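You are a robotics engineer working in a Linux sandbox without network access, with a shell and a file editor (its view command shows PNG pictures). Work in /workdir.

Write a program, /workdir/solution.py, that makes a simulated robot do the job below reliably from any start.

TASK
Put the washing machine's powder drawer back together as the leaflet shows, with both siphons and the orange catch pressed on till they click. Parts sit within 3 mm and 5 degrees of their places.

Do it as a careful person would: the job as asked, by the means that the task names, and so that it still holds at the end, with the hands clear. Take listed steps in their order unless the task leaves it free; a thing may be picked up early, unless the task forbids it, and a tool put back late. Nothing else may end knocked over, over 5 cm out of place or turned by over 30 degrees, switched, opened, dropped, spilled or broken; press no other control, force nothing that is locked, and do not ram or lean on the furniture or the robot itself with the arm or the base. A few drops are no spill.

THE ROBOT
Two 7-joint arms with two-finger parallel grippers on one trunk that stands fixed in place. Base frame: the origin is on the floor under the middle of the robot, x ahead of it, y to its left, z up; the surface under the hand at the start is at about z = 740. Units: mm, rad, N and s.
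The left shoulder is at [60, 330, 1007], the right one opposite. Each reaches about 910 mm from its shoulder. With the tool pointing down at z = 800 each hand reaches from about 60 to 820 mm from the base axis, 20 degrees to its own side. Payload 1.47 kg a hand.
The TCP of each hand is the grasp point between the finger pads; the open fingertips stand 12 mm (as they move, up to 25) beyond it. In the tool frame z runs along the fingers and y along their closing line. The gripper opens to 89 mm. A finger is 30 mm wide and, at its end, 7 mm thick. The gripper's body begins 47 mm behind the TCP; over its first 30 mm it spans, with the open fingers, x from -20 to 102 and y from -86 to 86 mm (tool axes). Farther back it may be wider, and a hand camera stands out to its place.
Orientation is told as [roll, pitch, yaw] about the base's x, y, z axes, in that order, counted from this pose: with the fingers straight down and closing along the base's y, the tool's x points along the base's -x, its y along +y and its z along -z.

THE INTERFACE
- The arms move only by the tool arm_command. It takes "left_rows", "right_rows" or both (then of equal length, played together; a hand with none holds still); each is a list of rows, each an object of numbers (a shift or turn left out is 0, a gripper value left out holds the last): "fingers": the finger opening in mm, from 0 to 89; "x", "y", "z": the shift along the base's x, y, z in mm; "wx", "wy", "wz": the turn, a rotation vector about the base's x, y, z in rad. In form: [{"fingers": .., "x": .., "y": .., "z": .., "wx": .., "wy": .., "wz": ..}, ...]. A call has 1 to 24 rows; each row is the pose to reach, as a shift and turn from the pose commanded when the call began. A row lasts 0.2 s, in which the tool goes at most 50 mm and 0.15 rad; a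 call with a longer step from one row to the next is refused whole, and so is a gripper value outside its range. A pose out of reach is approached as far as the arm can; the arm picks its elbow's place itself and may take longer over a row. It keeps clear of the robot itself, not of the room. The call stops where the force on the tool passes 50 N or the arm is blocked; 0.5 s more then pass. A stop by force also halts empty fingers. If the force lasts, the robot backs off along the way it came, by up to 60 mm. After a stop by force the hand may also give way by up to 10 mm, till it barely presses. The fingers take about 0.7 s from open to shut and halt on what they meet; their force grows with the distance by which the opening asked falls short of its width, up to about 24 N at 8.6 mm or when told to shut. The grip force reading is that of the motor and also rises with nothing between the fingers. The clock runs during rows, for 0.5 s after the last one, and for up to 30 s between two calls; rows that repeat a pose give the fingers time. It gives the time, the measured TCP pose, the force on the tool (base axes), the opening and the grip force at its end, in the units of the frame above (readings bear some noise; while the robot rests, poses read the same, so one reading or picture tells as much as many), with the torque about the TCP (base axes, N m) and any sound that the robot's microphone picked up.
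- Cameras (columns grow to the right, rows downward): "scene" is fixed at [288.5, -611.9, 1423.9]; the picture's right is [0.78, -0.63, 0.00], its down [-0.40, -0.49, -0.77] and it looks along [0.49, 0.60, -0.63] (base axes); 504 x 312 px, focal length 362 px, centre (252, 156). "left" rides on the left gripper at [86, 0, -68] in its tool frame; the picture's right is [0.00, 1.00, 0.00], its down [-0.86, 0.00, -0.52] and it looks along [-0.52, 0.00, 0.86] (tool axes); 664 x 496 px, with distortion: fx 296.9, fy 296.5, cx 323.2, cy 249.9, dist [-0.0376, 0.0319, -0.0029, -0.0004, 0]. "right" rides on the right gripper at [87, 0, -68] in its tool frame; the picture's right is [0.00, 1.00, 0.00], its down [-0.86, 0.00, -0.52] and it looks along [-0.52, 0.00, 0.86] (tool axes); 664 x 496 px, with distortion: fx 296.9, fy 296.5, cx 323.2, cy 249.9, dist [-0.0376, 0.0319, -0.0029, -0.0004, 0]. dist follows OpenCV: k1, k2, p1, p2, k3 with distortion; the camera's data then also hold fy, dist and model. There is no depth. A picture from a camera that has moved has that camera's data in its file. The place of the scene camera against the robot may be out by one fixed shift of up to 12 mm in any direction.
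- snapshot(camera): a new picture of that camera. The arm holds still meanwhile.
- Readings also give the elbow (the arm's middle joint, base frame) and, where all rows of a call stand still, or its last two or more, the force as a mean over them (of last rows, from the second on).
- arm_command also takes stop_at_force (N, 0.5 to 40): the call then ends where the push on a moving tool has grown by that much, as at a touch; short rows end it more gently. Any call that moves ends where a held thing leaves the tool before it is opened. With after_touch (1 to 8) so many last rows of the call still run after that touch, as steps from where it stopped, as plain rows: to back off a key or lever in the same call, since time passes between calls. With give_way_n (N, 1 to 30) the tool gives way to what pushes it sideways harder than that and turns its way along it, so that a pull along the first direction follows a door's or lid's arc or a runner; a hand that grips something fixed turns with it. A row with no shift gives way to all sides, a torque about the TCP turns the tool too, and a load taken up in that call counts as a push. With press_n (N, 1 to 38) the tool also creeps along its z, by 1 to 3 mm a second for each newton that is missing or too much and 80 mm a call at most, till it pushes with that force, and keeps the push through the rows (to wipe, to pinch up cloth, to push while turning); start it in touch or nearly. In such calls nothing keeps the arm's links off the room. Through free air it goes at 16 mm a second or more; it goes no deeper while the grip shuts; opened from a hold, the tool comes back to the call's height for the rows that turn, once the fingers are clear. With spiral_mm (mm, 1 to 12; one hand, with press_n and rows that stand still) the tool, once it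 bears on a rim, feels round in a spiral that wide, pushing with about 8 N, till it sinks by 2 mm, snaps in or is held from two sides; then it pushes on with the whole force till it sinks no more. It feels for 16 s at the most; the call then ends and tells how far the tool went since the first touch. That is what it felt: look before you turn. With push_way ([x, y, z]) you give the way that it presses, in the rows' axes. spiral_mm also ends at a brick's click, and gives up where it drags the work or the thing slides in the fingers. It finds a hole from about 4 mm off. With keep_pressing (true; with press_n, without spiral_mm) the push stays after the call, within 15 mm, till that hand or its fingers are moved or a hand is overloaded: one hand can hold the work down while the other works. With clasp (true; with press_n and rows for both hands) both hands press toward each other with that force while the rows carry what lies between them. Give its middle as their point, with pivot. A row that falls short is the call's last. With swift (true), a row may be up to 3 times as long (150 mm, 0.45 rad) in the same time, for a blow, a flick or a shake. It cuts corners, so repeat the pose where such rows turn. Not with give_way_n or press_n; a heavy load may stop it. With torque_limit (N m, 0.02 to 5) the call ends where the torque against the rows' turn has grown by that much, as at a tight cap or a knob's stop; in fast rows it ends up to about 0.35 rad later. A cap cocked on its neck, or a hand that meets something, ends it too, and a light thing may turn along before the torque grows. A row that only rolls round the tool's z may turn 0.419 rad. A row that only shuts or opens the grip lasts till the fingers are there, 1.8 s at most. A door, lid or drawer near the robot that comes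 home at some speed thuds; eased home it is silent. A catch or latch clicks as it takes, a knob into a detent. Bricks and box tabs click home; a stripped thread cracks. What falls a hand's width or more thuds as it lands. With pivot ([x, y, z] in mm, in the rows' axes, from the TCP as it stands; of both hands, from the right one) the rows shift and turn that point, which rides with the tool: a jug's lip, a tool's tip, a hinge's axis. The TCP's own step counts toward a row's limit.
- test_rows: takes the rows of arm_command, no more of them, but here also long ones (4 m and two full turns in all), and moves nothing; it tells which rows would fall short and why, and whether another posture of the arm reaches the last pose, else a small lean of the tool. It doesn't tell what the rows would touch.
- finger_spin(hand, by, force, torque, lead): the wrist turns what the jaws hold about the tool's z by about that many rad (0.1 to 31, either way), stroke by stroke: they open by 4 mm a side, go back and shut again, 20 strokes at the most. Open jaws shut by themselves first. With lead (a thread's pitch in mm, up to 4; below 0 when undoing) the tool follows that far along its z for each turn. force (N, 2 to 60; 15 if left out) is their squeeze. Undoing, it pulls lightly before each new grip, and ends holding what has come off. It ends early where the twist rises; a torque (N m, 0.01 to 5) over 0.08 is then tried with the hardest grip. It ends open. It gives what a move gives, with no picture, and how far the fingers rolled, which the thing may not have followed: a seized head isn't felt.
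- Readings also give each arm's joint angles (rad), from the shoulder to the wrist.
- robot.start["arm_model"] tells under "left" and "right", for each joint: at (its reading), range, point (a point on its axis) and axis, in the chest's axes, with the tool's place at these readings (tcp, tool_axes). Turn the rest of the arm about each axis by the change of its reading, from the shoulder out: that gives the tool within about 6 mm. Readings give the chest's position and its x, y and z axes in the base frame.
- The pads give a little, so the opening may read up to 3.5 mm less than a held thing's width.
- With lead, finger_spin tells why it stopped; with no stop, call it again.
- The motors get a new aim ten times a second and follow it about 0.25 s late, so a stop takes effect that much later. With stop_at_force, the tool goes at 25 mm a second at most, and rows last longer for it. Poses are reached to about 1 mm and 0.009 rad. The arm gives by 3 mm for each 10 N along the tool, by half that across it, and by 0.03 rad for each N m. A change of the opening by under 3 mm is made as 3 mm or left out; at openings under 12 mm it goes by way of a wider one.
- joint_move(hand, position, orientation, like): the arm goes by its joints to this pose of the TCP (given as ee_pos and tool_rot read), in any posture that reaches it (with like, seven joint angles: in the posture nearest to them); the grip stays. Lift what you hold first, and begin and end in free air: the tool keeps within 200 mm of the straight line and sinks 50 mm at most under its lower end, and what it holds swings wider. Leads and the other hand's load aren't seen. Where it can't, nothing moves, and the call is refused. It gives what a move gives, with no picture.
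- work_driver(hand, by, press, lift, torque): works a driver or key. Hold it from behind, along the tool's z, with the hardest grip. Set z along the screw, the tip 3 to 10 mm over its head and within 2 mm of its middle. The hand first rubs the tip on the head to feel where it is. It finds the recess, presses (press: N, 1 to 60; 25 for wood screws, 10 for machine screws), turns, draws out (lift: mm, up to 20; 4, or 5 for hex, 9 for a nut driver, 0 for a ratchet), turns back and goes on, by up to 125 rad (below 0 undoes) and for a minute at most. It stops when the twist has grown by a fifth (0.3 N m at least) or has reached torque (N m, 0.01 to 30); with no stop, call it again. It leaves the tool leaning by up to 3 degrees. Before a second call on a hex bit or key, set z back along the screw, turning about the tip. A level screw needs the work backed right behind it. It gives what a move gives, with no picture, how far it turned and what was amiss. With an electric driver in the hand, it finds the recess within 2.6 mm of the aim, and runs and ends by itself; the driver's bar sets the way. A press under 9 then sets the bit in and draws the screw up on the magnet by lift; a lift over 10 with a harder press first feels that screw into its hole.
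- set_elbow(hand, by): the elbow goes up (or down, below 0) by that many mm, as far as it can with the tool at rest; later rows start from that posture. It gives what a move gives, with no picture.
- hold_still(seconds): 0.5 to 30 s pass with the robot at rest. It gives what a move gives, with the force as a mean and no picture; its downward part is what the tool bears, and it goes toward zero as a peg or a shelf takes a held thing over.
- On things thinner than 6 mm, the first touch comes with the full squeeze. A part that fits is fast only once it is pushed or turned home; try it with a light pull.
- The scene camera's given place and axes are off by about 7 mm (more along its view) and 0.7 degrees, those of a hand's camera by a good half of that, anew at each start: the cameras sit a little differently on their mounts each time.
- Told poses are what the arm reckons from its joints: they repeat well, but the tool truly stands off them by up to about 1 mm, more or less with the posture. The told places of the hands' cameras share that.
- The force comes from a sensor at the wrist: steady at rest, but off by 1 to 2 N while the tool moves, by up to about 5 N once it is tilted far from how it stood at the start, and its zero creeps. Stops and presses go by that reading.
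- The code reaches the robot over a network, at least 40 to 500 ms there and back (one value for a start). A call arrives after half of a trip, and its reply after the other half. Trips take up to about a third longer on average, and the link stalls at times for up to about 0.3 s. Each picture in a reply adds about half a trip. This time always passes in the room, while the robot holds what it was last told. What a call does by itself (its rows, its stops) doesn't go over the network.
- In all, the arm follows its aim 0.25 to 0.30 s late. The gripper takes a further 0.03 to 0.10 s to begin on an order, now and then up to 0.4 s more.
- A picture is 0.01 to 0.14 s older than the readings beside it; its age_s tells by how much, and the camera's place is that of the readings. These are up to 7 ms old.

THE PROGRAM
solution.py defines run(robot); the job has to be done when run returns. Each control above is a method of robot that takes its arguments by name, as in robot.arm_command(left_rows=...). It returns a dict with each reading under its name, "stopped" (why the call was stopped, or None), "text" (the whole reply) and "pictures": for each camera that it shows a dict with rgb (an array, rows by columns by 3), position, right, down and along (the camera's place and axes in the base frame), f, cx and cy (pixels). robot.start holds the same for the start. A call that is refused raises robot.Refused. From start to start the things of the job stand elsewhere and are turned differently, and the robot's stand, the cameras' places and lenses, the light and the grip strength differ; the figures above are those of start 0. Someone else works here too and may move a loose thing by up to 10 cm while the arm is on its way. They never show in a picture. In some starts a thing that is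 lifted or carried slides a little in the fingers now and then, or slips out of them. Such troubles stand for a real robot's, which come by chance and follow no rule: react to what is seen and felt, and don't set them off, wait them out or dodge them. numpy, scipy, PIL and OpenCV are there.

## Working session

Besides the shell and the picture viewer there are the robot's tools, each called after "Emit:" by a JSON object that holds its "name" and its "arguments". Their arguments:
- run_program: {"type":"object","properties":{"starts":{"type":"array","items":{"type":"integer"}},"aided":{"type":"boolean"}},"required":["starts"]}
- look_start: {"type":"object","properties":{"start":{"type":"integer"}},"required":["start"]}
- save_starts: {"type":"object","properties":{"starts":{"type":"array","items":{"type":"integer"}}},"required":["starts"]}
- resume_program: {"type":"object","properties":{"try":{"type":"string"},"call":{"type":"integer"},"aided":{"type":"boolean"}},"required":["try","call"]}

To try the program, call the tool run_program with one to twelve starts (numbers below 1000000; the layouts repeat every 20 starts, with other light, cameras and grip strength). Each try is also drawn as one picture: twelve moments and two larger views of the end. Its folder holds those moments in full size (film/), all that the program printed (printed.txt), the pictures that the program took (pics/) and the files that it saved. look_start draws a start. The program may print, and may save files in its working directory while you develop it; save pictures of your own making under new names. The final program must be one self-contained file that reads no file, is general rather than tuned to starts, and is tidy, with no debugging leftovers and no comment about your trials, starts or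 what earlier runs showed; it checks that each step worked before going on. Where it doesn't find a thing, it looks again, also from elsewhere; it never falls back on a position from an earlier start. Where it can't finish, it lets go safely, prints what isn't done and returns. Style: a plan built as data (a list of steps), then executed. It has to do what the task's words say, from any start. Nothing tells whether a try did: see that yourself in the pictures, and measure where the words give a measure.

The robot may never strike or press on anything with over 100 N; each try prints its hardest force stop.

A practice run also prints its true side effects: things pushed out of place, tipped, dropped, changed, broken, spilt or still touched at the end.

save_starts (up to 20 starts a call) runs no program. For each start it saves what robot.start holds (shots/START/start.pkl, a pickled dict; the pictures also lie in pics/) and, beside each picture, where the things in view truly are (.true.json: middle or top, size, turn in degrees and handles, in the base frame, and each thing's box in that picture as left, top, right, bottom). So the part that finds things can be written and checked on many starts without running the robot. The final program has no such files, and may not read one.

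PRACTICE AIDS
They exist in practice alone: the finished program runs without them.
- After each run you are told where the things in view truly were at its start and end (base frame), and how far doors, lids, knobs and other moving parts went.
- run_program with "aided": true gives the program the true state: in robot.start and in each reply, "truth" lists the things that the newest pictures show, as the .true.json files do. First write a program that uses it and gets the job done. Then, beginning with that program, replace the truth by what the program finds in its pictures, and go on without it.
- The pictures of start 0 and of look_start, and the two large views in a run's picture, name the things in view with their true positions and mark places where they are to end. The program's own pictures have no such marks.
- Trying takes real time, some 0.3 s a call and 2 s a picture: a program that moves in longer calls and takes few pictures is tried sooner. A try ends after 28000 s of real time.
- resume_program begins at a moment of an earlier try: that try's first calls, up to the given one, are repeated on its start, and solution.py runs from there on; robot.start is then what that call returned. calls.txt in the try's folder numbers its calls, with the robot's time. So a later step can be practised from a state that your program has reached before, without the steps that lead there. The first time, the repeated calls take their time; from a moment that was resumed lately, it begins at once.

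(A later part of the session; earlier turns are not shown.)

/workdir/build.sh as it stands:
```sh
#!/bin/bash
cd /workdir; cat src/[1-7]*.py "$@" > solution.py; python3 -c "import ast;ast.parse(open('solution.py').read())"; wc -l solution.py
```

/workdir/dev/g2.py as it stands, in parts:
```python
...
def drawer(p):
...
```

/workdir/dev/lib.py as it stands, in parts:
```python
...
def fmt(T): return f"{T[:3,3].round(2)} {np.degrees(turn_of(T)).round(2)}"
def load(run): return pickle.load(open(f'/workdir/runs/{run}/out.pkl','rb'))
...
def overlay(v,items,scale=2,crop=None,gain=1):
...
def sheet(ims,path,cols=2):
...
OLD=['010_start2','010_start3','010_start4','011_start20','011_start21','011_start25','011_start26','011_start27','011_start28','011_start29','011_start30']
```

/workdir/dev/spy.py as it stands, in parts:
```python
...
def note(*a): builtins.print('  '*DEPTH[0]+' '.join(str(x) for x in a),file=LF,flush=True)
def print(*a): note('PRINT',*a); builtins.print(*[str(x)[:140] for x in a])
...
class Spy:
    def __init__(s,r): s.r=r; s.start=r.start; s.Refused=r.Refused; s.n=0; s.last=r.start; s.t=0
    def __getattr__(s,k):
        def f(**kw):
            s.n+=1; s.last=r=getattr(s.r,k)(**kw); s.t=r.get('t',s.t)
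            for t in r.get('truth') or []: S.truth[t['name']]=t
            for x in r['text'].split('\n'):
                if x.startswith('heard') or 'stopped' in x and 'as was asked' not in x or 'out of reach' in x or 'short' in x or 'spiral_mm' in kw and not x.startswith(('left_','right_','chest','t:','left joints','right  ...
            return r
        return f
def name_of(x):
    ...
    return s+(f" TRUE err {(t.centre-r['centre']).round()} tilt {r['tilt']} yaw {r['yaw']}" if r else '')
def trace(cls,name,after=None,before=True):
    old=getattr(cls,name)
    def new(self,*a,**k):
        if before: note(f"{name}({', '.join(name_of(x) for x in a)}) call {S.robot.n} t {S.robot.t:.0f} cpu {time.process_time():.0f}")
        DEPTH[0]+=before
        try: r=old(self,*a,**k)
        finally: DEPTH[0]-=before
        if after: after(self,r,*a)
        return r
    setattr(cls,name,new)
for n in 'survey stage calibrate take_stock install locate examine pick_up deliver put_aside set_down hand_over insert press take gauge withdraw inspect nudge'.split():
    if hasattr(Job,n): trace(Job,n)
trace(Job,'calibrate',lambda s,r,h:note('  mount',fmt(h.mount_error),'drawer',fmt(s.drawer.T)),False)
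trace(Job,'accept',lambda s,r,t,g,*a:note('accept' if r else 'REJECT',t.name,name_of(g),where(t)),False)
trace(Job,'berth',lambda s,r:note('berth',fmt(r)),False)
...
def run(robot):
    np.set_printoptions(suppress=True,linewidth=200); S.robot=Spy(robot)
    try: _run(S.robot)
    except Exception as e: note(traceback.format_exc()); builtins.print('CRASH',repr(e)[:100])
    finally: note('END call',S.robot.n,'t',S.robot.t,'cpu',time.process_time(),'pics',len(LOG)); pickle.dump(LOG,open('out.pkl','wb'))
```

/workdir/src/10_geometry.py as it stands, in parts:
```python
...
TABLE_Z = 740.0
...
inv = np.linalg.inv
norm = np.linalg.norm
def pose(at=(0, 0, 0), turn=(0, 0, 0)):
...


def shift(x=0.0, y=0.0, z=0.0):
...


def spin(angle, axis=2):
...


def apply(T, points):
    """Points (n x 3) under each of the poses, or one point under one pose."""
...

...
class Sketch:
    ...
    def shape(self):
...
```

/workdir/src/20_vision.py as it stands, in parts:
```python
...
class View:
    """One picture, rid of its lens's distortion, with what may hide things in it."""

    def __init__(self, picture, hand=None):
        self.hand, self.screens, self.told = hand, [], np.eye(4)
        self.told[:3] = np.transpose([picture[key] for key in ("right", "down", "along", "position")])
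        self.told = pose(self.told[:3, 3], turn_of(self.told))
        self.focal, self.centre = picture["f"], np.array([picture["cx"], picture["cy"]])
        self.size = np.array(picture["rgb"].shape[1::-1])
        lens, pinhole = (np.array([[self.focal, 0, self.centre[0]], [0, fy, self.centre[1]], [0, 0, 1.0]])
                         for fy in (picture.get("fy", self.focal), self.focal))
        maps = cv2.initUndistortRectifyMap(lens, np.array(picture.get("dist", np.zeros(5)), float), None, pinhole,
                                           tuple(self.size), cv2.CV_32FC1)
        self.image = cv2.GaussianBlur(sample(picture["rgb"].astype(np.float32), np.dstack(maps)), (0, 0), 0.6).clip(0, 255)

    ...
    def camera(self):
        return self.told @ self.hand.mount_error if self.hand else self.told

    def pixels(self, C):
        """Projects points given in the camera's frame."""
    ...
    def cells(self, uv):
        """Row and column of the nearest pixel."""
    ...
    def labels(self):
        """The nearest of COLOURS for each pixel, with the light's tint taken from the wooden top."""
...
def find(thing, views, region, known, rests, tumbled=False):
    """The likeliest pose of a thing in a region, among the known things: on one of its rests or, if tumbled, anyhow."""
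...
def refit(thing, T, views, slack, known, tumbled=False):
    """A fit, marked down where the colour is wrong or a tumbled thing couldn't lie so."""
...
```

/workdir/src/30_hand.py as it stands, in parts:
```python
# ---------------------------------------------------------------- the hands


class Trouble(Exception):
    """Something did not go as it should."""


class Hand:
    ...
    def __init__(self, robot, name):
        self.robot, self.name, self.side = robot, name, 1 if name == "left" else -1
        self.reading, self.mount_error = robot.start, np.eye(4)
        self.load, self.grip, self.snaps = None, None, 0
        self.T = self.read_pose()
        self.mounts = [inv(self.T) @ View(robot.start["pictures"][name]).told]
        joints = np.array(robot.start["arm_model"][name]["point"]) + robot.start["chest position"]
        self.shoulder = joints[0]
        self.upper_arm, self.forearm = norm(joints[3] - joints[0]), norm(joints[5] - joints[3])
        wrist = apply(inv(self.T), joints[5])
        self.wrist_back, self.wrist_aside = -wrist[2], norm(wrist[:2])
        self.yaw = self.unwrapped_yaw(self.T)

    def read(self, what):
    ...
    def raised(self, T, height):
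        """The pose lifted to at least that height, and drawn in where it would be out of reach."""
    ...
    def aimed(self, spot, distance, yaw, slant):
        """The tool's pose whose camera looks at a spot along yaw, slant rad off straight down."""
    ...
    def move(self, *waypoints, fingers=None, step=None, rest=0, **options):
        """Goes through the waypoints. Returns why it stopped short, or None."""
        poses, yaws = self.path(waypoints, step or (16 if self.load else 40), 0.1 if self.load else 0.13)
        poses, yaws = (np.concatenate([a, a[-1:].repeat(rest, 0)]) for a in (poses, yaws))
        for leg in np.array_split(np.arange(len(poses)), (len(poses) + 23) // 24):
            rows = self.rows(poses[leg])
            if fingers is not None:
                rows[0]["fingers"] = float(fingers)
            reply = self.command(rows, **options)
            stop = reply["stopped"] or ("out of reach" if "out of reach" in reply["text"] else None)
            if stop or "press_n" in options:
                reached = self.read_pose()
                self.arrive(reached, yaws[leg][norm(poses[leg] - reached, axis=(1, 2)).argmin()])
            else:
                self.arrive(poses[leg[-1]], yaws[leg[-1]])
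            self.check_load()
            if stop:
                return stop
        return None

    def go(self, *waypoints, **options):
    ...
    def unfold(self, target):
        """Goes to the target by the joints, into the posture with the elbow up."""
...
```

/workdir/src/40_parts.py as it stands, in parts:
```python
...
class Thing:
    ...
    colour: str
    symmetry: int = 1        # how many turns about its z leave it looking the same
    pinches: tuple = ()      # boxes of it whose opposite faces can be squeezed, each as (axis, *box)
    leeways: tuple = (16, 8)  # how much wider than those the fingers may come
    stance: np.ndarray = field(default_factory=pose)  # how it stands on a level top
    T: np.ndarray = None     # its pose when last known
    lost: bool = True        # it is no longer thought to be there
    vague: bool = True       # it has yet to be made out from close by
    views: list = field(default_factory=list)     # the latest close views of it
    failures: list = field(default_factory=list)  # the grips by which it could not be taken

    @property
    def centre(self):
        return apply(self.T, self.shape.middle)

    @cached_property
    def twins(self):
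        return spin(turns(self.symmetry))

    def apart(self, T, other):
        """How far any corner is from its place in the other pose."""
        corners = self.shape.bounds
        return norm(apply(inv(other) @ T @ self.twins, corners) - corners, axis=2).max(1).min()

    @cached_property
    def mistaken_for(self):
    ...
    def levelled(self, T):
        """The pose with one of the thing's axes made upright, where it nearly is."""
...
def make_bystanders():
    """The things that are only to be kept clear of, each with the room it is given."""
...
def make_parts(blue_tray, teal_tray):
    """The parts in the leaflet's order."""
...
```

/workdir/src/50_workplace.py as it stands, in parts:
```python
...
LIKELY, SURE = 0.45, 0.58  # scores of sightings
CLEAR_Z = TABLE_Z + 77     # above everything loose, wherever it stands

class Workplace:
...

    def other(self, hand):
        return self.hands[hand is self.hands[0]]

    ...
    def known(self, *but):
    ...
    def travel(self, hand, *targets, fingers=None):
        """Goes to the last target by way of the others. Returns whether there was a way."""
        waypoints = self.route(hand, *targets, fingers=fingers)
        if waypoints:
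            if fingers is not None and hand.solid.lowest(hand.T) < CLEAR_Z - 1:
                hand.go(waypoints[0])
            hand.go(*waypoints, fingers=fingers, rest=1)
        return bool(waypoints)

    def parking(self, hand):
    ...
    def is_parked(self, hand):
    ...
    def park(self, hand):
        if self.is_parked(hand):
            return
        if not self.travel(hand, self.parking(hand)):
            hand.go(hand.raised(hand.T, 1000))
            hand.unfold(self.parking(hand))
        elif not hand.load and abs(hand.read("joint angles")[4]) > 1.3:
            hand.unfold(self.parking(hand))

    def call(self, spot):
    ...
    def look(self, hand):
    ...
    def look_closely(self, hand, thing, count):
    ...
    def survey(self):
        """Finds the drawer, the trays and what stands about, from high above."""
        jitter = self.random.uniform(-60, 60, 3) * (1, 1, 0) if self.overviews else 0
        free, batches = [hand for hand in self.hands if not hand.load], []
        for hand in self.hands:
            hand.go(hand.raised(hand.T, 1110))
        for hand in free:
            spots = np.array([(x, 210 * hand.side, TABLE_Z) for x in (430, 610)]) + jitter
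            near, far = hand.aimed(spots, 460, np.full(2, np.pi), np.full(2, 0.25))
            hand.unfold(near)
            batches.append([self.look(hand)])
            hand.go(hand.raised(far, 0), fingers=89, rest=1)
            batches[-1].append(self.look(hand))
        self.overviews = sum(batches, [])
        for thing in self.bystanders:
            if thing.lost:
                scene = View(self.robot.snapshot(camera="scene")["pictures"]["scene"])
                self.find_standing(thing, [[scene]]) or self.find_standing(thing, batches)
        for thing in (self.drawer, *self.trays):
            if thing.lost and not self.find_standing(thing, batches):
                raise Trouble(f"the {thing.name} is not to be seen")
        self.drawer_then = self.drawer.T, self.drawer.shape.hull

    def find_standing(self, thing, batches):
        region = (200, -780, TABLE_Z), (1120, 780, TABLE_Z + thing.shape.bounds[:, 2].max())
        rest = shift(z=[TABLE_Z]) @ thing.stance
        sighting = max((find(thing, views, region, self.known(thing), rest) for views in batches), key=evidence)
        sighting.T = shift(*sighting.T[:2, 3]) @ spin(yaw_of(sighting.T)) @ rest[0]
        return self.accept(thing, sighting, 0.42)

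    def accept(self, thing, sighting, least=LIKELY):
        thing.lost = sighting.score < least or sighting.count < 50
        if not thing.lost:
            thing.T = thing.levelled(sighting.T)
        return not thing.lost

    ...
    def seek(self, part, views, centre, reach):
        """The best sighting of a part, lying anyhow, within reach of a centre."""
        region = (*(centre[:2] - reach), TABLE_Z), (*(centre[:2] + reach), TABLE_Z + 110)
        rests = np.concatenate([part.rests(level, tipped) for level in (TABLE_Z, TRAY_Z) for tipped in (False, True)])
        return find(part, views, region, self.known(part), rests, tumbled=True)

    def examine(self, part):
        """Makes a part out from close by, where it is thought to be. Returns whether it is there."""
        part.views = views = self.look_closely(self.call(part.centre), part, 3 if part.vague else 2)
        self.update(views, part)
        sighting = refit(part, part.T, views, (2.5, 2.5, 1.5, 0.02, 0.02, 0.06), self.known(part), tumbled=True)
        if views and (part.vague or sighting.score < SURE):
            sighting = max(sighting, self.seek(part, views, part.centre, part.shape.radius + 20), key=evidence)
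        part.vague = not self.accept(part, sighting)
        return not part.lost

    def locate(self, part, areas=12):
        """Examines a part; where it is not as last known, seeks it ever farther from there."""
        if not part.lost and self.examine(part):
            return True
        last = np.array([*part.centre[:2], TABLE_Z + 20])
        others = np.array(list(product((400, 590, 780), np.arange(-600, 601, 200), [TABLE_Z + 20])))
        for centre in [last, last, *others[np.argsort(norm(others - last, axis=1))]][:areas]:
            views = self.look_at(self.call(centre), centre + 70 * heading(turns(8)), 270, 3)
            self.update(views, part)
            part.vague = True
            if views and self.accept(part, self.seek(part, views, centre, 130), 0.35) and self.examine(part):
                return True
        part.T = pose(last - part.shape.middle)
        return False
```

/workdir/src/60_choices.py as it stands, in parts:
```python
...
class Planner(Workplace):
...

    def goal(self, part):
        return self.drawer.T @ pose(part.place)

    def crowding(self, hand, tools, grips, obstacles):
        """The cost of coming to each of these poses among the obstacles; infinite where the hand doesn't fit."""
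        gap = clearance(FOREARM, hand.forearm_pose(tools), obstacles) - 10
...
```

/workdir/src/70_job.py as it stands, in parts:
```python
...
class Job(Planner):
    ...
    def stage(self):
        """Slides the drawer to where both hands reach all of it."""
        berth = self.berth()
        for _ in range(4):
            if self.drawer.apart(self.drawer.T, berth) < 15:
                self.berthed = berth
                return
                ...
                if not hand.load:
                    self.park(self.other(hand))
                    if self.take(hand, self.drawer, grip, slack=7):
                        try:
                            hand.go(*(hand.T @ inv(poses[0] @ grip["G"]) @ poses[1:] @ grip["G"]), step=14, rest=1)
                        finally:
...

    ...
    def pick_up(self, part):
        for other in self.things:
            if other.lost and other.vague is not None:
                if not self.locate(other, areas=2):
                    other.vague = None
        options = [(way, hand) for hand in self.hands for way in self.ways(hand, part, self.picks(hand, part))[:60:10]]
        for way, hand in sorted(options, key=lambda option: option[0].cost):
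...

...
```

View /tmp/a.png

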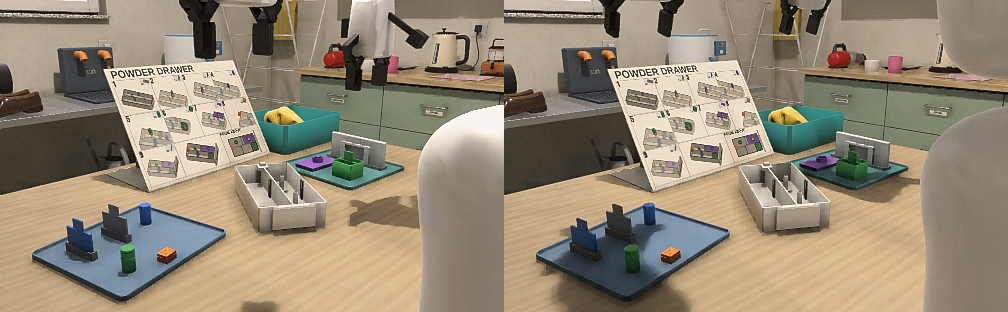

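```bash
cd /workdir && cat dev/t5.py; cat > dev/t8.py <<'E'
from lib import *
import os
def scene(d,n='000'):
    j=json.load(open(f'{d}/pics/{n}_scene.json')); j['rgb']=cv2.imread(f'{d}/pics/{n}_scene.png')[...,::-1]; return View(j)
leaf,tub=make_bystanders()
items=[(f'/workdir/shots/{k}','000',k) for k in range(20)]+[('/workdir/runs/015_start27',n,7) for n in ('000','013')]+[(f'/workdir/runs/{r}','000',int(r.split('start')[1])%20) for r in OLD]
for d,n,k in items[int(sys.argv[1])::2]:
    try: v=scene(d,n)
    except Exception as e: print(d,e); continue
    tr={t['name']:t for t in json.load(open(f'/workdir/shots/{k}/pics/000_scene.true.json'))}
    out=[d[-12:]]
    for th,nm in ((leaf,'drawer leaflet'),(tub,'small washing tub')):
        rest=shift(z=[TABLE_Z])@th.stance
        s=find(th,[v],((200,-780,TABLE_Z),(1120,780,TABLE_Z+th.shape.bounds[:,2].max())),[],rest)
        c=apply(s.T,th.shape.middle); t=tr.get(nm)
        P=apply(s.T,th.shape.filling); lab=v.labels[v.cells(v.pixels(apply(inv(v.camera),P)))]
        out.append(f"{s.score:.2f}/{s.count} err {(c-t['centre']).round() if t else c.round()} {np.bincount(lab,minlength=4)[:4]}")
    print(*out,flush=True)
E
cd dev; (OMP_NUM_THREADS=1 python t8.py 0 > /tmp/o0 & OMP_NUM_THREADS=1 python t8.py 1 > /tmp/o1; wait); cat /tmp/o0 /tmp/o1
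```

```text
exec(open('/workdir/dev/lib.py').read())
trays=make_trays(); parts=make_parts(*trays)
for p in [make_drawer()]+parts:
    t0=time.time(); g=p.grips; k=np.argsort(g['cost']+50*lean_of(g['G']@DOWN))[0]
    print(p.name,len(g),round(time.time()-t0,1),len(p.mistaken_for),'best',g[k]['cost'].round(1),g[k]['width'],apply(g[k]['G'],(0,0,tip_depth(g[k]['width']))),{w:int((g['width']==w).sum()) for w in np.unique(g['width']).tolist()})Traceback (most recent call last):
  File "/workdir/dev/t8.py", line 10, in <module>
    tr={t['name']:t for t in json.load(open(f'/workdir/shots/{k}/pics/000_scene.true.json'))}
        ~^^^^^^^^
TypeError: string indices must be integers, not 'str'
Traceback (most recent call last):
  File "/workdir/dev/t8.py", line 10, in <module>
    tr={t['name']:t for t in json.load(open(f'/workdir/shots/{k}/pics/000_scene.true.json'))}
        ~^^^^^^^^
TypeError: string indices must be integers, not 'str'
```

```bash
cd /workdir && head -c 300 shots/7/pics/000_scene.true.json; echo; cd dev; sed -i "s|for t in json.load(open(f'/workdir/shots/{k}/pics/000_scene.true.json'))}|for t in next(x for x in json.load(open(f'/workdir/shots/{k}/pics/000_scene.true.json')).values() if isinstance(x,list))}|" t8.py; (OMP_NUM_THREADS=1 python t8.py 0 > /tmp/o0 & OMP_NUM_THREADS=1 python t8.py 1 > /tmp/o1; wait); cat /tmp/o0 /tmp/o1
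```

```text
{"time_s": 0.0, "things": [{"name": "powder drawer", "centre": [557.0, -30.0, 769.0], "size": [258.0, 130.0, 58.0], "yaw": 146.0, "tilt": 0, "foot_top_z": [740.0, 798.0], "box": [217, 125, 255, 183]}, {"name": "liquid gate", "centre": [639.0, 351.0, 775.0], "size": [4.0, 59.0, 62.0], "yaw": -79.0, "
kdir/shots/0 0.84/273 err [962.   4. 869.] [ 0 23  0  0] 0.69/351 err [ 982. -418.  777.] [ 0  0  0 20]
kdir/shots/2 0.68/273 err [ 901. -105.  877.] [ 1 23  0  0] 0.60/399 err [ 948. -548.  776.] [ 0  5  0 16]
kdir/shots/4 0.87/219 err [862. -60. 879.] [ 0 24  0  0] 0.78/237 err [ 897. -440.  775.] [ 0  0  0 19]
kdir/shots/6 0.81/235 err [ 861. -132.  856.] [ 1 23  0  0] 0.78/356 err [ 878. -521.  796.] [ 1  0  0 19]
kdir/shots/8 0.82/273 err [32. -5.  8.] [ 6 17  0  0] 0.81/355 err [362. 401. 767.] [ 0  0  0 18]
dir/shots/10 0.83/219 err [ 930. -148.  882.] [ 0 23  0  0] 0.79/265 err [ 937. -541.  775.] [ 0  0  0 18]
dir/shots/12 0.78/273 err [832.  44. 874.] [ 0 23  0  0] 0.71/399 err [ 902. -417.  767.] [ 0  2  0 18]
dir/shots/14 0.90/273 err [909.  23. 878.] [ 0 23  0  0] 0.70/365 err [ 944. -414.  780.] [ 0  0  0 20]
dir/shots/16 0.80/273 err [942.  -3. 870.] [ 1 20  0  0] 0.66/399 err [ 940. -423.  792.] [ 0  2  0 17]
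dir/shots/18 0.78/273 err [893. -53. 875.] [ 0 23  0  0] 0.68/399 err [ 895. -465.  785.] [ 2  3  0 16]
/015_start27 0.81/273 err [876. -72. 881.] [ 3 21  0  0] 0.73/398 err [ 920. -495.  781.] [ 1  2  0 21]
s/010_start2 0.68/273 err [ 901. -105.  877.] [ 1 23  0  0] 0.60/399 err [ 948. -548.  776.] [ 0  5  0 16]
s/010_start4 0.87/219 err [862. -60. 879.] [ 0 24  0  0] 0.78/237 err [ 897. -440.  775.] [ 0  0  0 19]
/011_start21 0.79/273 err [ 855. -150.  875.] [ 0 21  0  0] 0.80/247 err [ 580. -466.  770.] [ 5  2  0 14]
/011_start26 0.88/273 err [ 870. -132.  877.] [ 1 23  0  0] 0.68/267 err [ 893. -511.  774.] [ 0  0  0 20]
/011_start28 0.69/273 err [-128. -244.   -2.] [ 0 24  0  0] 0.72/399 err [342. 427. 787.] [ 0  0  0 21]
/011_start30 0.80/273 err [ 959. -142.  859.] [ 0 23  0  0] 0.69/399 err [ 945. -554.  765.] [ 1  1  0 19]
kdir/shots/1 0.81/273 err [ 836. -121.  876.] [ 5 18  0  0] 0.68/399 err [ 895. -517.  772.] [ 0  3  0 18]
kdir/shots/3 0.83/273 err [931.  -6. 878.] [ 0 22  0  0] 0.73/379 err [ 958. -406.  775.] [ 0  0  0 20]
kdir/shots/5 0.76/273 err [828.  38. 877.] [ 9 14  0  0] 0.66/399 err [ 868. -377.  783.] [ 0  1  0 18]
kdir/shots/7 0.84/273 err [884. -92. 879.] [ 2 21  0  0] 0.76/399 err [ 883. -479.  780.] [ 0  2  0 19]
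kdir/shots/9 0.84/273 err [888.  -6. 874.] [ 2 21  0  0] 0.79/399 err [ 884. -447.  785.] [ 0  1  0 18]
dir/shots/11 0.73/273 err [1037.   82.  850.] [ 1 21  0  0] 0.76/308 err [ 981. -439.  785.] [ 0  0  0 20]
dir/shots/13 0.82/273 err [ 908. -178.  868.] [ 8 15  0  0] 0.64/303 err [ 934. -564.  781.] [ 0  0  0 20]
dir/shots/15 0.73/273 err [ 892. -102.  877.] [ 1 20  0  0] 0.76/399 err [ 901. -490.  784.] [ 0  2  0 19]
dir/shots/17 0.58/198 err [800.   3. 869.] [ 4 20  0  0] 0.72/406 err [ 893. -463.  783.] [ 2  0  0 19]
dir/shots/19 0.73/273 err [867. -44. 864.] [ 0 20  0  0] 0.80/399 err [ 875. -470.  780.] [ 0  0  0 21]
/015_start27 0.36/167 err [970. 137. 876.] [ 8 16  0  0] 0.74/398 err [ 908. -484.  784.] [ 2  0  0 20]
s/010_start3 0.83/273 err [931.  -6. 878.] [ 0 22  0  0] 0.73/379 err [ 958. -406.  775.] [ 0  0  0 20]
/011_start20 0.80/273 err [975. -15. 867.] [ 1 20  0  0] 0.68/399 err [ 988. -420.  787.] [ 0  1  0 20]
/011_start25 0.62/219 err [853.  25. 871.] [ 1 23  0  0] 0.66/399 err [ 894. -396.  782.] [ 1  2  0 18]
/011_start27 0.81/273 err [876. -72. 881.] [ 3 21  0  0] 0.73/398 err [ 920. -495.  781.] [ 1  2  0 21]
/011_start29 0.89/273 err [883.  20. 874.] [ 0 22  0  0] 0.73/367 err [ 892. -417.  778.] [ 0  0  0 18]
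```

```bash
cd /workdir && cat > dev/t9.py <<'E'
from lib import *
def scene(d,n='000'):
    j=json.load(open(f'{d}/pics/{n}_scene.json')); j['rgb']=cv2.imread(f'{d}/pics/{n}_scene.png')[...,::-1]; return View(j)
leaf,tub=make_bystanders(); ims=[]
for d,n in (('runs/011_start28','000'),('shots/11','000'),('shots/17','000'),('runs/015_start27','013')):
    v=scene('/workdir/'+d,n); rest=shift(z=[TABLE_Z])@leaf.stance
    s=find(leaf,[v],((200,-780,TABLE_Z),(1120,780,TABLE_Z+297)),[],rest); print(s.score,fmt(s.T@inv(leaf.stance)))
    ims.append(overlay(v,[(leaf.shape,s.T,(255,0,0),())],scale=1))
sheet(ims,'/tmp/a.png',2)
E
cd dev; python t9.py; grep -h -o 'drawer leaflet[^}]*' ../shots/{8,11,17}/pics/*.true.json | cut -c1-120 | sort -u
```

```text
0.6882773427991916 [ 195.71 -258.95  738.66] [ -0.23  -0.94 -88.36]
0.7251631331995204 [967.75  84.05 719.06] [  2.95   3.48 -83.99]
0.5826042882439612 [869.75   1.3  738.29] [-0.29 -0.66 87.94]
0.3612737137147086 [939.07  71.05 746.14] [ -1.25   2.43 -21.1 ]
drawer leaflet", "centre": [391.0, -11.0, 873.0], "size": [420.0, 193.0, 265.0], "yaw": 92.0, "tilt": 0, "foot_top_z": [
```

View /tmp/a.png

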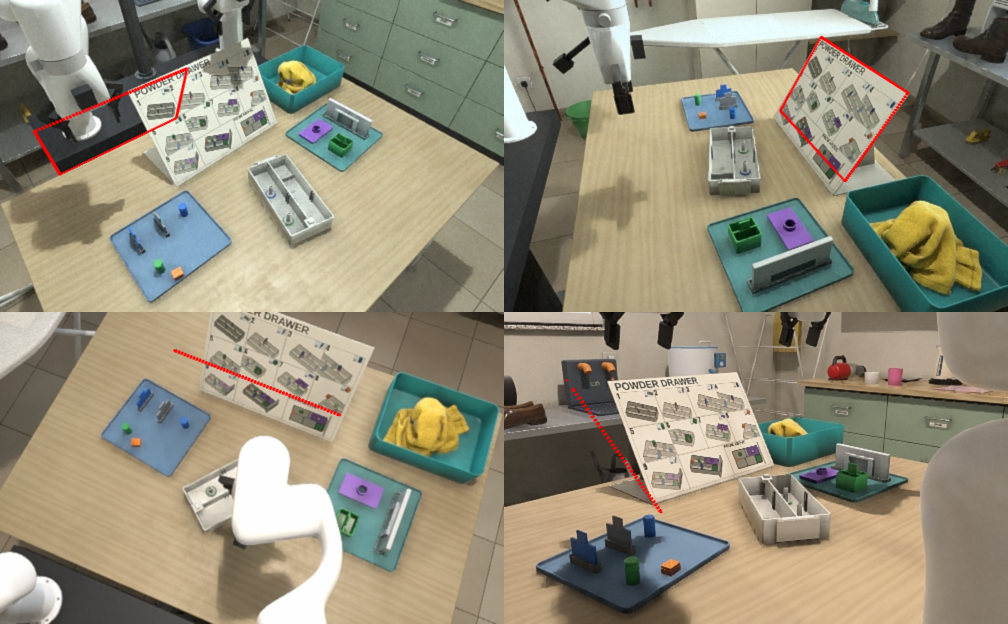

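```bash
cd /workdir && cat > dev/sub.py <<'E'
import glob
def sub(a,b,n=1):
    hits=[f for f in glob.glob('/workdir/src/*.py')+['/workdir/dev/spy.py'] if a in open(f).read()]
    assert len(hits)==1,(a,hits); s=open(hits[0]).read(); assert s.count(a)==n,(a,s.count(a)); open(hits[0],'w').write(s.replace(a,b))
E
cd dev && python - <<'E'
from sub import sub
sub('''            spots = np.array([(x, 210 * hand.side, TABLE_Z) for x in (430, 610)]) + jitter
            near, far = hand.aimed(spots, 460, np.full(2, np.pi), np.full(2, 0.25))
            hand.unfold(near)
            batches.append([self.look(hand)])
            hand.go(hand.raised(far, 0), fingers=89, rest=1)
            batches[-1].append(self.look(hand))
        self.overviews = sum(batches, [])
        for thing in self.bystanders:
            if thing.lost:
                scene = View(self.robot.snapshot(camera="scene")["pictures"]["scene"])
                self.find_standing(thing, [[scene]]) or self.find_standing(thing, batches)
        for thing in (self.drawer, *self.trays):
            if thing.lost and not self.find_standing(thing, batches):
                raise Trouble(f"the {thing.name} is not to be seen")
''','''            spots = np.array([(x, 210 * hand.side, TABLE_Z) for x in (430, 610, 790)]) + jitter
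            poses = hand.aimed(spots, (460, 460, 540), np.full(3, np.pi), np.array((0.25, 0.25, -0.4)))
            hand.unfold(poses[0])
            batches.append([])
            for T in poses:
                hand.go(hand.raised(T, 0), fingers=89, rest=1)
                batches[-1].append(self.look(hand))
            hand.go(poses[0])
        self.overviews = sum(batches, [])
        for thing in (self.drawer, *self.trays, *self.bystanders):
            if thing.lost and not self.find_standing(thing, batches) and thing not in self.bystanders:
                raise Trouble(f"the {thing.name} is not to be seen")
''')
sub('return self.accept(thing, sighting, 0.42)','return self.accept(thing, sighting, 0.4)')
sub('''    def __init__(self, picture, hand=None):''','''    def __init__(self, picture, hand):''')
sub('self.told @ self.hand.mount_error if self.hand else self.told','self.told @ self.hand.mount_error')
sub('View(robot.start["pictures"][name]).told','View(robot.start["pictures"][name], self).told')
sub('''    def goal(self, part):
        return self.drawer.T @ pose(part.place)

''','')
sub('''    def other(self, hand):
''','''    def goal(self, part):
        return self.drawer.T @ pose(part.place)

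    def other(self, hand):
''')
sub('''        return find(part, views, region, self.known(part), rests, tumbled=True)
''','''        sightings = [find(part, views, region, self.known(part), rests, tumbled=True)]
        if norm((self.goal(part)[:3, 3] - centre)[:2]) < reach:
            sightings.append(refit(part, self.goal(part), views, NEARBY, self.known(part)))
        return max(sightings, key=evidence)
''')
sub('''refit(part, part.T, views, (2.5, 2.5, 1.5, 0.02, 0.02, 0.06), self.known(part), tumbled=True)''','''refit(part, part.T, views, NEARBY, self.known(part))''')
sub('''CLEAR_Z = TABLE_Z + 77 ''','''NEARBY = (2.5, 2.5, 1.5, 0.02, 0.02, 0.06)  # how far a part may be from where it was last seen
CLEAR_Z = TABLE_Z + 77 ''')
sub('''            hand.go(*waypoints, fingers=fingers, rest=1)
        return bool(waypoints)
''','''            stop = hand.move(*waypoints, fingers=fingers, rest=1)
            if stop and stop != OUT_OF_REACH:
                raise Trouble(f"the {hand.name} hand stopped: {stop}")
        return bool(waypoints) and not stop
''')
sub('''("out of reach" if "out of reach" in reply["text"] else None)''','''(OUT_OF_REACH if OUT_OF_REACH in reply["text"] else None)''')
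sub('''class Trouble(Exception):''','''OUT_OF_REACH = "out of reach"


class Trouble(Exception):''')
sub('''# ---------------------------------------------------------------- the hands


''','''# ---------------------------------------------------------------- the hands

''')
sub('''    @property
    def mount(self):''','''    @property
    def wound(self):
        """Whether the arm has strayed far from its posture with the elbow up."""
        return (np.abs(self.read("joint angles")[:5:2]) > (2.1, 2.1, 1.3)).any()

    @property
    def mount(self):''')
sub('''        if self.is_parked(hand):
            return
        if not self.travel(hand, self.parking(hand)):
            hand.go(hand.raised(hand.T, 1000))
            hand.unfold(self.parking(hand))
        elif not hand.load and abs(hand.read("joint angles")[4]) > 1.3:
            hand.unfold(self.parking(hand))
''','''        if not self.is_parked(hand) and not self.travel(hand, self.parking(hand)):
            hand.move(hand.raised(hand.T, 1100))
            hand.unfold(self.parking(hand))
        elif hand.wound and not hand.load:
            hand.unfold(self.parking(hand))

    def make_way(self, hand):
        """Parks the other hand, and unwinds this one's arm where it needs that."""
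        self.park(self.other(hand))
        if hand.wound and not hand.load:
            self.park(hand)
''')
sub('''        self.park(self.other(hand))
        return hand
''','''        self.make_way(hand)
        return hand
''')
sub('''        self.park(self.other(hand))
        views = self.look_closely(hand, self.drawer, 5)''','''        self.make_way(hand)
        views = self.look_closely(hand, self.drawer, 5)''')
s=open('/workdir/src/70_job.py').read().replace('self.park(self.other(hand))','self.make_way(hand)'); open('/workdir/src/70_job.py','w').write(s)
sub('''            if other.lost and other.vague is not None:
                if not self.locate(other, areas=2):
                    other.vague = None
''','''            if other.lost and not other.sought:
                self.locate(other, areas=2)
''')
sub('''    views: list = field''','''    sought: bool = False     # it has been looked for in vain
    views: list = field''')
sub('''        part.T = pose(last - part.shape.middle)
''','''        part.T, part.sought = pose(last - part.shape.middle), True
''')
sub('''            thing.T = thing.levelled(sighting.T)
        return not''','''            thing.T, thing.sought = thing.levelled(sighting.T), False
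        return not''')
sub('''trace(Job,'accept',lambda s,r,t,g,*a:note(''','''def quiet(r,t):
    if not r or 'update' not in [f.name for f in traceback.extract_stack()]: return False
    q=S.truth.get(t.name); return q is None or norm((t.centre-q['centre'])[:2])<3
trace(Job,'accept',lambda s,r,t,g,*a:quiet(r,t) or note(''')
sub('''            return r
        return f''','''            if k=='joint_move' and s.n>20: note('!! unfold',kw['hand'],np.round(was[kw['hand']+'_joint angles'],1),np.round(r[kw['hand']+'_joint angles'],1))
            return r
        return f''')
sub("s.n+=1; s.last=r=","s.n+=1; was=s.last; s.last=r=")
sub("""def trace(cls,name,after=None,before=True):""","""def trace(cls,name,after=None,before=True):""")
sub("'survey stage calibrate take_stock install locate examine pick_up deliver put_aside set_down hand_over insert press take gauge withdraw inspect nudge'","'survey stage install examine put_aside set_down hand_over insert press take withdraw inspect nudge'")
sub("""call {S.robot.n} t {S.robot.t:.0f} cpu {time.process_time():.0f}")
        DEPTH""","""#{S.robot.n}")
        DEPTH""")
sub("""TRUE err {(t.centre-r['centre']).round()} tilt {r['tilt']} yaw {r['yaw']}\"""","""| err {(t.centre-r['centre']).round().astype(int)} {r['tilt']} {r['yaw']:.0f}\"""")
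sub('s=f"at {t.centre.round()} lean','s=f"{t.centre.round().astype(int)} lean')
sub("""            s.n+=1; was""","""            if s.n>900: raise KeyError('too long')
            s.n+=1; was""")
E
cd ..; ./build.sh dev/spy.py
```

```text
1812 solution.py
```

Emit:
{"name": "run_program", "arguments": {"starts": [27], "aided": true}}

```text
start 27: the program ran to its end; ended at 742 s after 341 calls; force stops 0; side effects: none; picture: runs/016_start27/film.png
truly, at the start (base frame, mm): powder drawer middle [557.0, -30.0, 769.0], turned 146.0 degrees; liquid gate middle [639.0, 351.0, 775.0], turned -79.0 degrees; lane divider middle [653.0, 282.0, 775.0], turned -79.0 degrees; dosing insert middle [543.0, -286.0, 776.0], turned -95.0 degrees; softener lid middle [646.0, -304.0, 756.0], turned -95.0 degrees; drawer front middle [588.0, -400.0, 780.0], turned -95.0 degrees; softener siphon middle [666.0, 213.0, 763.0], turned -79.0 degrees; bleach siphon middle [543.0, 322.0, 763.0], turned -79.0 degrees; release catch middle [528.0, 264.0, 751.0], turned -166.0 degrees; teal parts tray middle [594.0, -335.0, 746.0], turned -95.0 degrees; blue parts tray middle [609.0, 273.0, 749.0], turned -79.0 degrees
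truly, at the end (base frame, mm): powder drawer middle [499.0, -38.0, 769.0], turned -90.0 degrees; liquid gate middle [468.0, -3.0, 775.0], turned -90.0 degrees; lane divider middle [530.0, -29.0, 775.0], turned -91.0 degrees; dosing insert middle [466.0, -126.0, 776.0], turned -91.0 degrees; softener lid middle [530.0, -101.0, 795.0], turned -91.0 degrees; drawer front middle [498.0, -169.0, 778.0], turned -91.0 degrees; softener siphon middle [530.0, -74.0, 767.0], turned -62.0 degrees; bleach siphon middle [531.0, 26.0, 767.0], turned -87.0 degrees; release catch middle [500.0, 79.0, 797.0], turned 89.0 degrees; teal parts tray middle [594.0, -335.0, 746.0], turned -95.0 degrees; blue parts tray middle [609.0, 273.0, 749.0], turned -79.0 degrees
The drawer is back together.
```

```bash
cd /workdir && cut -c1-150 runs/016_start27/log.txt | sed -n '1,7p;60,200p'
```

```text
survey() #0
  accept powder drawer 0.71/2600 [555 -33 769] lean 0 yaw 146 | err [-2 -3  0] 0 146
  accept blue tray 0.54/1681 [608 272 749] lean 0 yaw -79 | err [-1 -1  0] 0 -79
  accept teal tray 0.45/1710 [ 590 -340  746] lean 0 yaw 85 | err [-4 -5  0] 0 -95
  accept leaflet 0.72/316 [881 -94 872] lean 27 yaw -90 | err [-22  -6  -1] 0 -88
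  accept tub 0.52/606 [ 884 -470  785] lean 0 yaw 90
stage() #18
    regauge True ['0.73/101', '0.79/101'] [-1.3  0.1  0.1] [-0.3  2.8  0. ]
    drawer by left 0.65/863 [0.1 0.2 0.4] [-0.1 -0.   0. ]
    lower True [0.1 0.8 0.3] [  0.4  -0.4 135.1]
  examine(softener siphon) #158
    accept softener siphon 0.77/277 [530 -74 767] lean 0 yaw -89 | err [ 0 -1 -1] 0 -61
  in_place True [-0.2 -0.3  1. ] [ 0.  -0.   0.8]
  press(softener siphon) #165
    !! 168 heard: snap
  examine(softener siphon) #169
    accept softener siphon 0.74/276 [530 -74 766] lean 0 yaw -89 | err [ 0  0 -1] 0 -62
  in_place True [-0.1 -0.  -0. ] [ 0.  -0.   0.9]
install(bleach siphon) #175
  examine(bleach siphon) #175
    accept bleach siphon 0.75/237 [542 321 762] lean 0 yaw -67 | err [-1  0 -1] 0 -79
  take(left, bleach siphon, grip(w21/37 tip[-0. -0. 21.] z[ 0.  0. -1.] c17)) #180
  insert(left, bleach siphon, <insert 22 grip(w21/37 tip[-0. -0. 21.] z[ 0.  0. -1.] c17) at [530.  26. 747.]>) #185
    drawer by right 0.74/1259 [-0.2 -0.  -0.5] [-0.1 -0.   0. ]
    drawer by left 0.69/859 [-0.1 -0.5  1.2] [-0.1  0.  -0. ]
    regauge True ['0.74/104', '0.78/107'] [-2.  -0.1  0.4] [-0.3  2.1  0. ]
    drawer by left 0.65/691 [-0.1  0.   0.1] [-0.1 -0.   0. ]
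    lower True [-0.3 -0.1  0.5] [ 0.   0.2 15. ]
  examine(bleach siphon) #200
    accept bleach siphon 0.71/278 [530  26 767] lean 0 yaw -91 | err [ 0  0 -1] 0 -87
  in_place True [-0.3 -0.2  0.7] [ 0.  -0.  -0.4]
  press(bleach siphon) #207
    !! 210 heard: snap
  examine(bleach siphon) #211
    accept bleach siphon 0.66/257 [530  26 766] lean 0 yaw -91 | err [-1  0 -1] 0 -87
  in_place True [-0.1 -0.1 -0.5] [ 0.   0.  -1.2]
install(dosing insert) #217
  examine(dosing insert) #217
    accept dosing insert 0.78/721 [ 542 -286  775] lean 0 yaw -95 | err [-1  0 -1] 0 -95
  take(right, dosing insert, grip(w4/20 tip[ 0. -0. 46.] z[ 0. -0. -1.] c17)) #222
  insert(right, dosing insert, <insert 21 grip(w4/20 tip[ 0. -0. 46.] z[ 0. -0. -1.] c17) at [ 466. -128.  743.]>) #227
    drawer by left 0.64/1160 [ 0.4 -0.1  0.3] [-0.1 -0.   0.1]
    drawer by right 0.71/1213 [-0.3  0.5 -0.9] [-0.2  0.  -0.1]
    regauge True ['0.62/473', '0.58/470'] [ 0.4  0.1 -0.4] [ 0.  -0.1  0. ]
    drawer by right 0.67/1195 [-0.  -0.1  0.2] [-0.1  0.  -0. ]
    !! 238 the right tool went since the first touch: [-0.1, 0.5, -0.1]
    regauge True ['0.71/128', '0.73/135'] [ 1.   0.1 -1.1] [-0.   0.  -0.1]
    lower True [-2.7  1.6  1.2] [ 0.1  0.1 -1.1]
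  examine(dosing insert) #241
    accept dosing insert 0.70/581 [ 467 -126  776] lean 0 yaw -92 | err [ 0 -1  0] 0 -91
  in_place True [-1.1 -0.4  0.5] [-0.   0.  -0.7]
install(softener lid) #247
  examine(softener lid) #247
    accept softener lid 0.76/714 [ 646 -305  755] lean 0 yaw -95 | err [ 0 -1 -1] 0 -95
  take(right, softener lid, grip(w29/45 tip[ 0.  0. 15.] z[ 0.  0. -1.] c28)) #251
  insert(right, softener lid, <insert 35 grip(w29/45 tip[ 0.  0. 15.] z[ 0.  0. -1.] c28) at [ 531. -101.  781.]>) #256
    drawer by left 0.64/1351 [ 0.3 -0.4  1.4] [-0.1 -0.3  0.1]
    drawer by right 0.64/785 [ 0.   0.6 -1.4] [ 0.  -0.  -0.4]
    regauge True ['0.60/593', '0.61/593'] [0.2 0.  0.1] [ 0.  -0.2  0.2]
    drawer by right 0.61/758 [-0.1 -0.2 -0. ] [-0. -0.  0.]
    lower True [0.1 0.3 1.2] [0.5 0.2 0.1]
  examine(softener lid) #268
    accept softener lid 0.66/744 [ 531 -102  794] lean 0 yaw -91 | err [ 0 -1 -1] 0 -91
  in_place True [0.7 0.  0.8] [-0.   0.  -0.2]
install(release catch) #274
  examine(release catch) #274
    accept release catch 0.80/214 [527 263 750] lean 0 yaw 14 | err [-1  0 -1] 0 -166
  take(left, release catch, grip(w24/40 tip[0. 0. 4.] z[ 0.  0. -1.] c26)) #279
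  insert(left, release catch, <insert 35 grip(w24/40 tip[0. 0. 4.] z[ 0.  0. -1.] c26) at [502.  79. 789.]>) #284
    drawer by right 0.71/1513 [-1.2 -0.7 -0.8] [-0.5 -0.   0. ]
    drawer by left 0.69/800 [ 0.9 -0.3  1.2] [-0.   0.1  0.1]
    regauge True ['0.81/97', '0.98/98'] [-0.2 -0.  -0.4] [ 0.3  1.9 -0. ]
    drawer by left 0.68/718 [ 0.  -0.2 -0.2] [-0.  0.  0.]
    lower True [0.2 0.9 2.1] [0.2 0.3 0.2]
  examine(release catch) #296
    accept release catch 0.83/260 [501  79 797] lean 0 yaw -91 | err [-1  0 -1] 0 89
  in_place True [ 0.1 -0.1  1.3] [-0.   0.   0.3]
  press(release catch) #302
    !! 305 heard: snap
  examine(release catch) #306
    accept release catch 0.88/228 [499  79 796] lean 0 yaw -90 | err [-1 -1 -1] 0 90
  in_place True [-0.3 -2.1  0.1] [-0.  -0.   0.7]
install(drawer front) #310
  examine(drawer front) #310
    accept drawer front 0.83/598 [ 588 -400  779] lean 0 yaw -95 | err [ 0  0 -1] 0 -95
  take(right, drawer front, grip(w12/28 tip[ 4.  0. 58.] z[ 0. -0. -1.] c19)) #315
  insert(right, drawer front, <insert 24 grip(w12/28 tip[ 4.  0. 58.] z[ 0. -0. -1.] c19) at [ 497. -169.  741.]>) #320
    drawer by left 0.60/1452 [ 0.8  0.  -0. ] [ 0.2 -0.1  0.7]
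    drawer by right 0.67/1248 [-1.5  0.1 -0.6] [-0.   0.1 -0.2]
    regauge True ['0.70/594', '0.72/595'] [-0.5  0.1  0.3] [ 0.2 -0.1 -0. ]
    drawer by right 0.66/1211 [-0.2 -0.  -0.3] [-0.   0.  -0.1]
    !! 331 the right tool went since the first touch: [-1.9, -1.7, -48.0]
    !! 331 stopped in row 3 (right hand): it sank and bears again, or is held from two sides; the commanded pose is now the measured one
    regauge True ['0.69/133', '0.69/131'] [ 0.6  0.  -0.6] [ 0. -0. -0.]
    lower True [ 2.  -0.1  0.7] [ 0.1  0.3 -0.2]
  examine(drawer front) #334
    accept drawer front 0.76/578 [ 498 -169  777] lean 0 yaw -91 | err [ 0  0 -1] 1 -91
  in_place True [ 1.9 -0.2  0.6] [-0.   0.  -0.1]
withdraw() #340
PRINT The drawer is back together.
END call 341 t 742.3 cpu 68.292037826 pics 95
```

View /workdir/runs/016_start27/film.png

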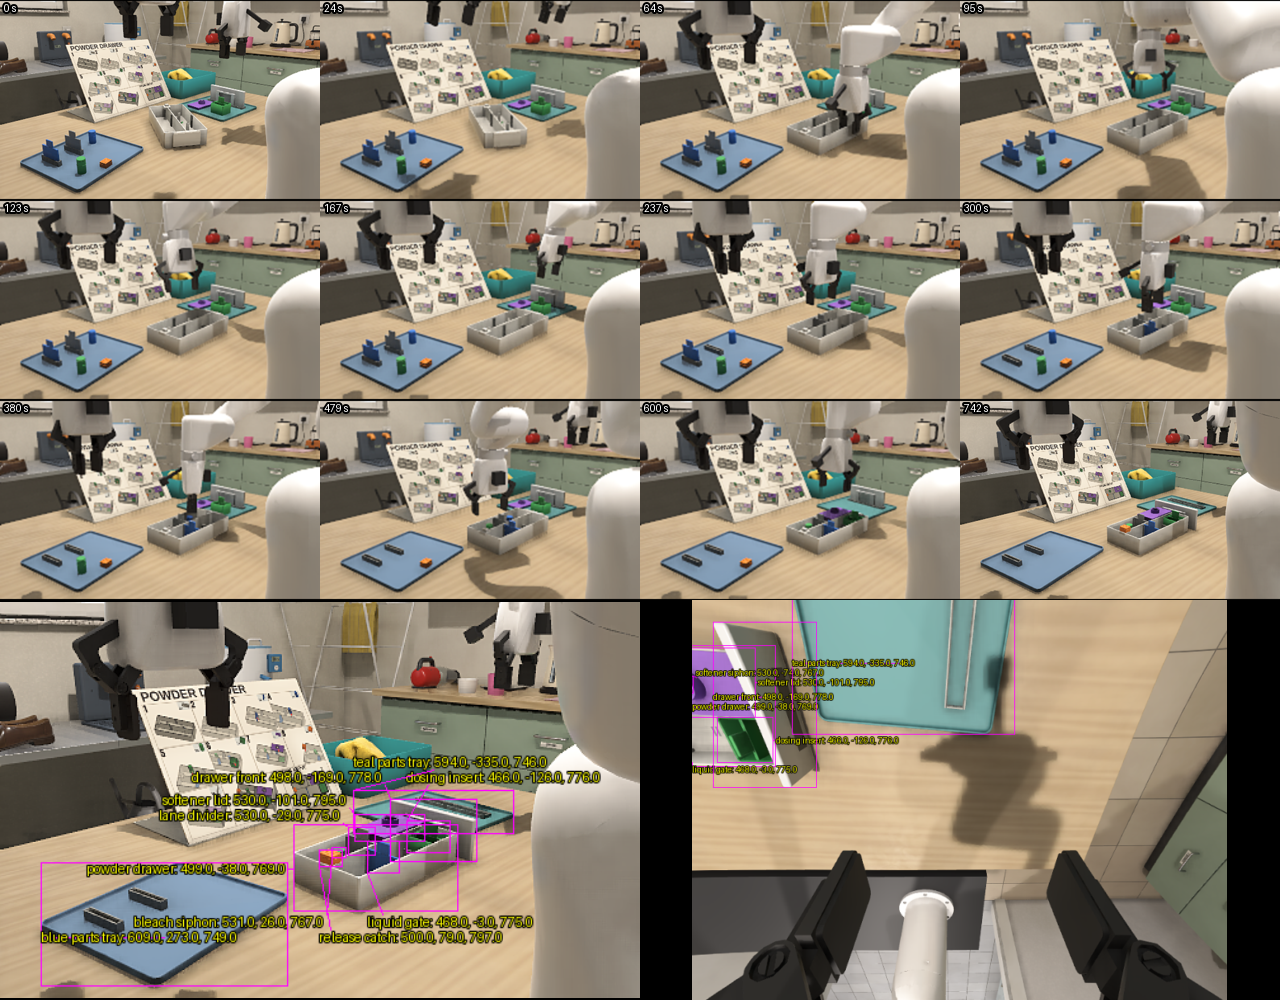

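```bash
cd /workdir/dev && python - <<'E'
from sub import sub
sub('''    finally: note('END''','''    try:
        S.robot.n=0; S.robot.snapshot(camera='scene'); q=S.truth.get('powder drawer')
        if q:
            D=shift(*q['centre'][:2],740)@spin(np.radians(q['yaw']))@shift(-4.15)
            note('FINAL',*[f"{p.name[-6:]}:{(apply(inv(D),S.truth[p.name]['centre'])-p.place-p.shape.middle).round().astype(int)}t{S.truth[p.name]['tilt']}" for p in make_parts(None,None) if p.name in S.truth])
    finally: note('END''')
sub("note('END call',S.robot.n,'t'","note('END t'")
E
cat > brief.sh <<'E'
#!/bin/bash
# the notable lines of run logs
for d in "$@"; do echo "== $d"; grep -E 'PRINT|FINAL|END|NO ROUTE|REJECT|!!|hand_over|set_down|put_aside|Error|File|accept (leaflet|tub)|lower False|regauge False|in_place False' /workdir/runs/$d/log.txt | grep -v -E 'heard: snap|first touch|it sank and' | sed 's/^ *//; s/Trying to //' | cut -c1-${W:-170} | uniq -c | sed 's/^ *1 //' | (head -${N:-22}; echo ...; tail -3); done
E
chmod +x brief.sh; cd ..; ./build.sh dev/spy.py
```

```text
1817 solution.py
```

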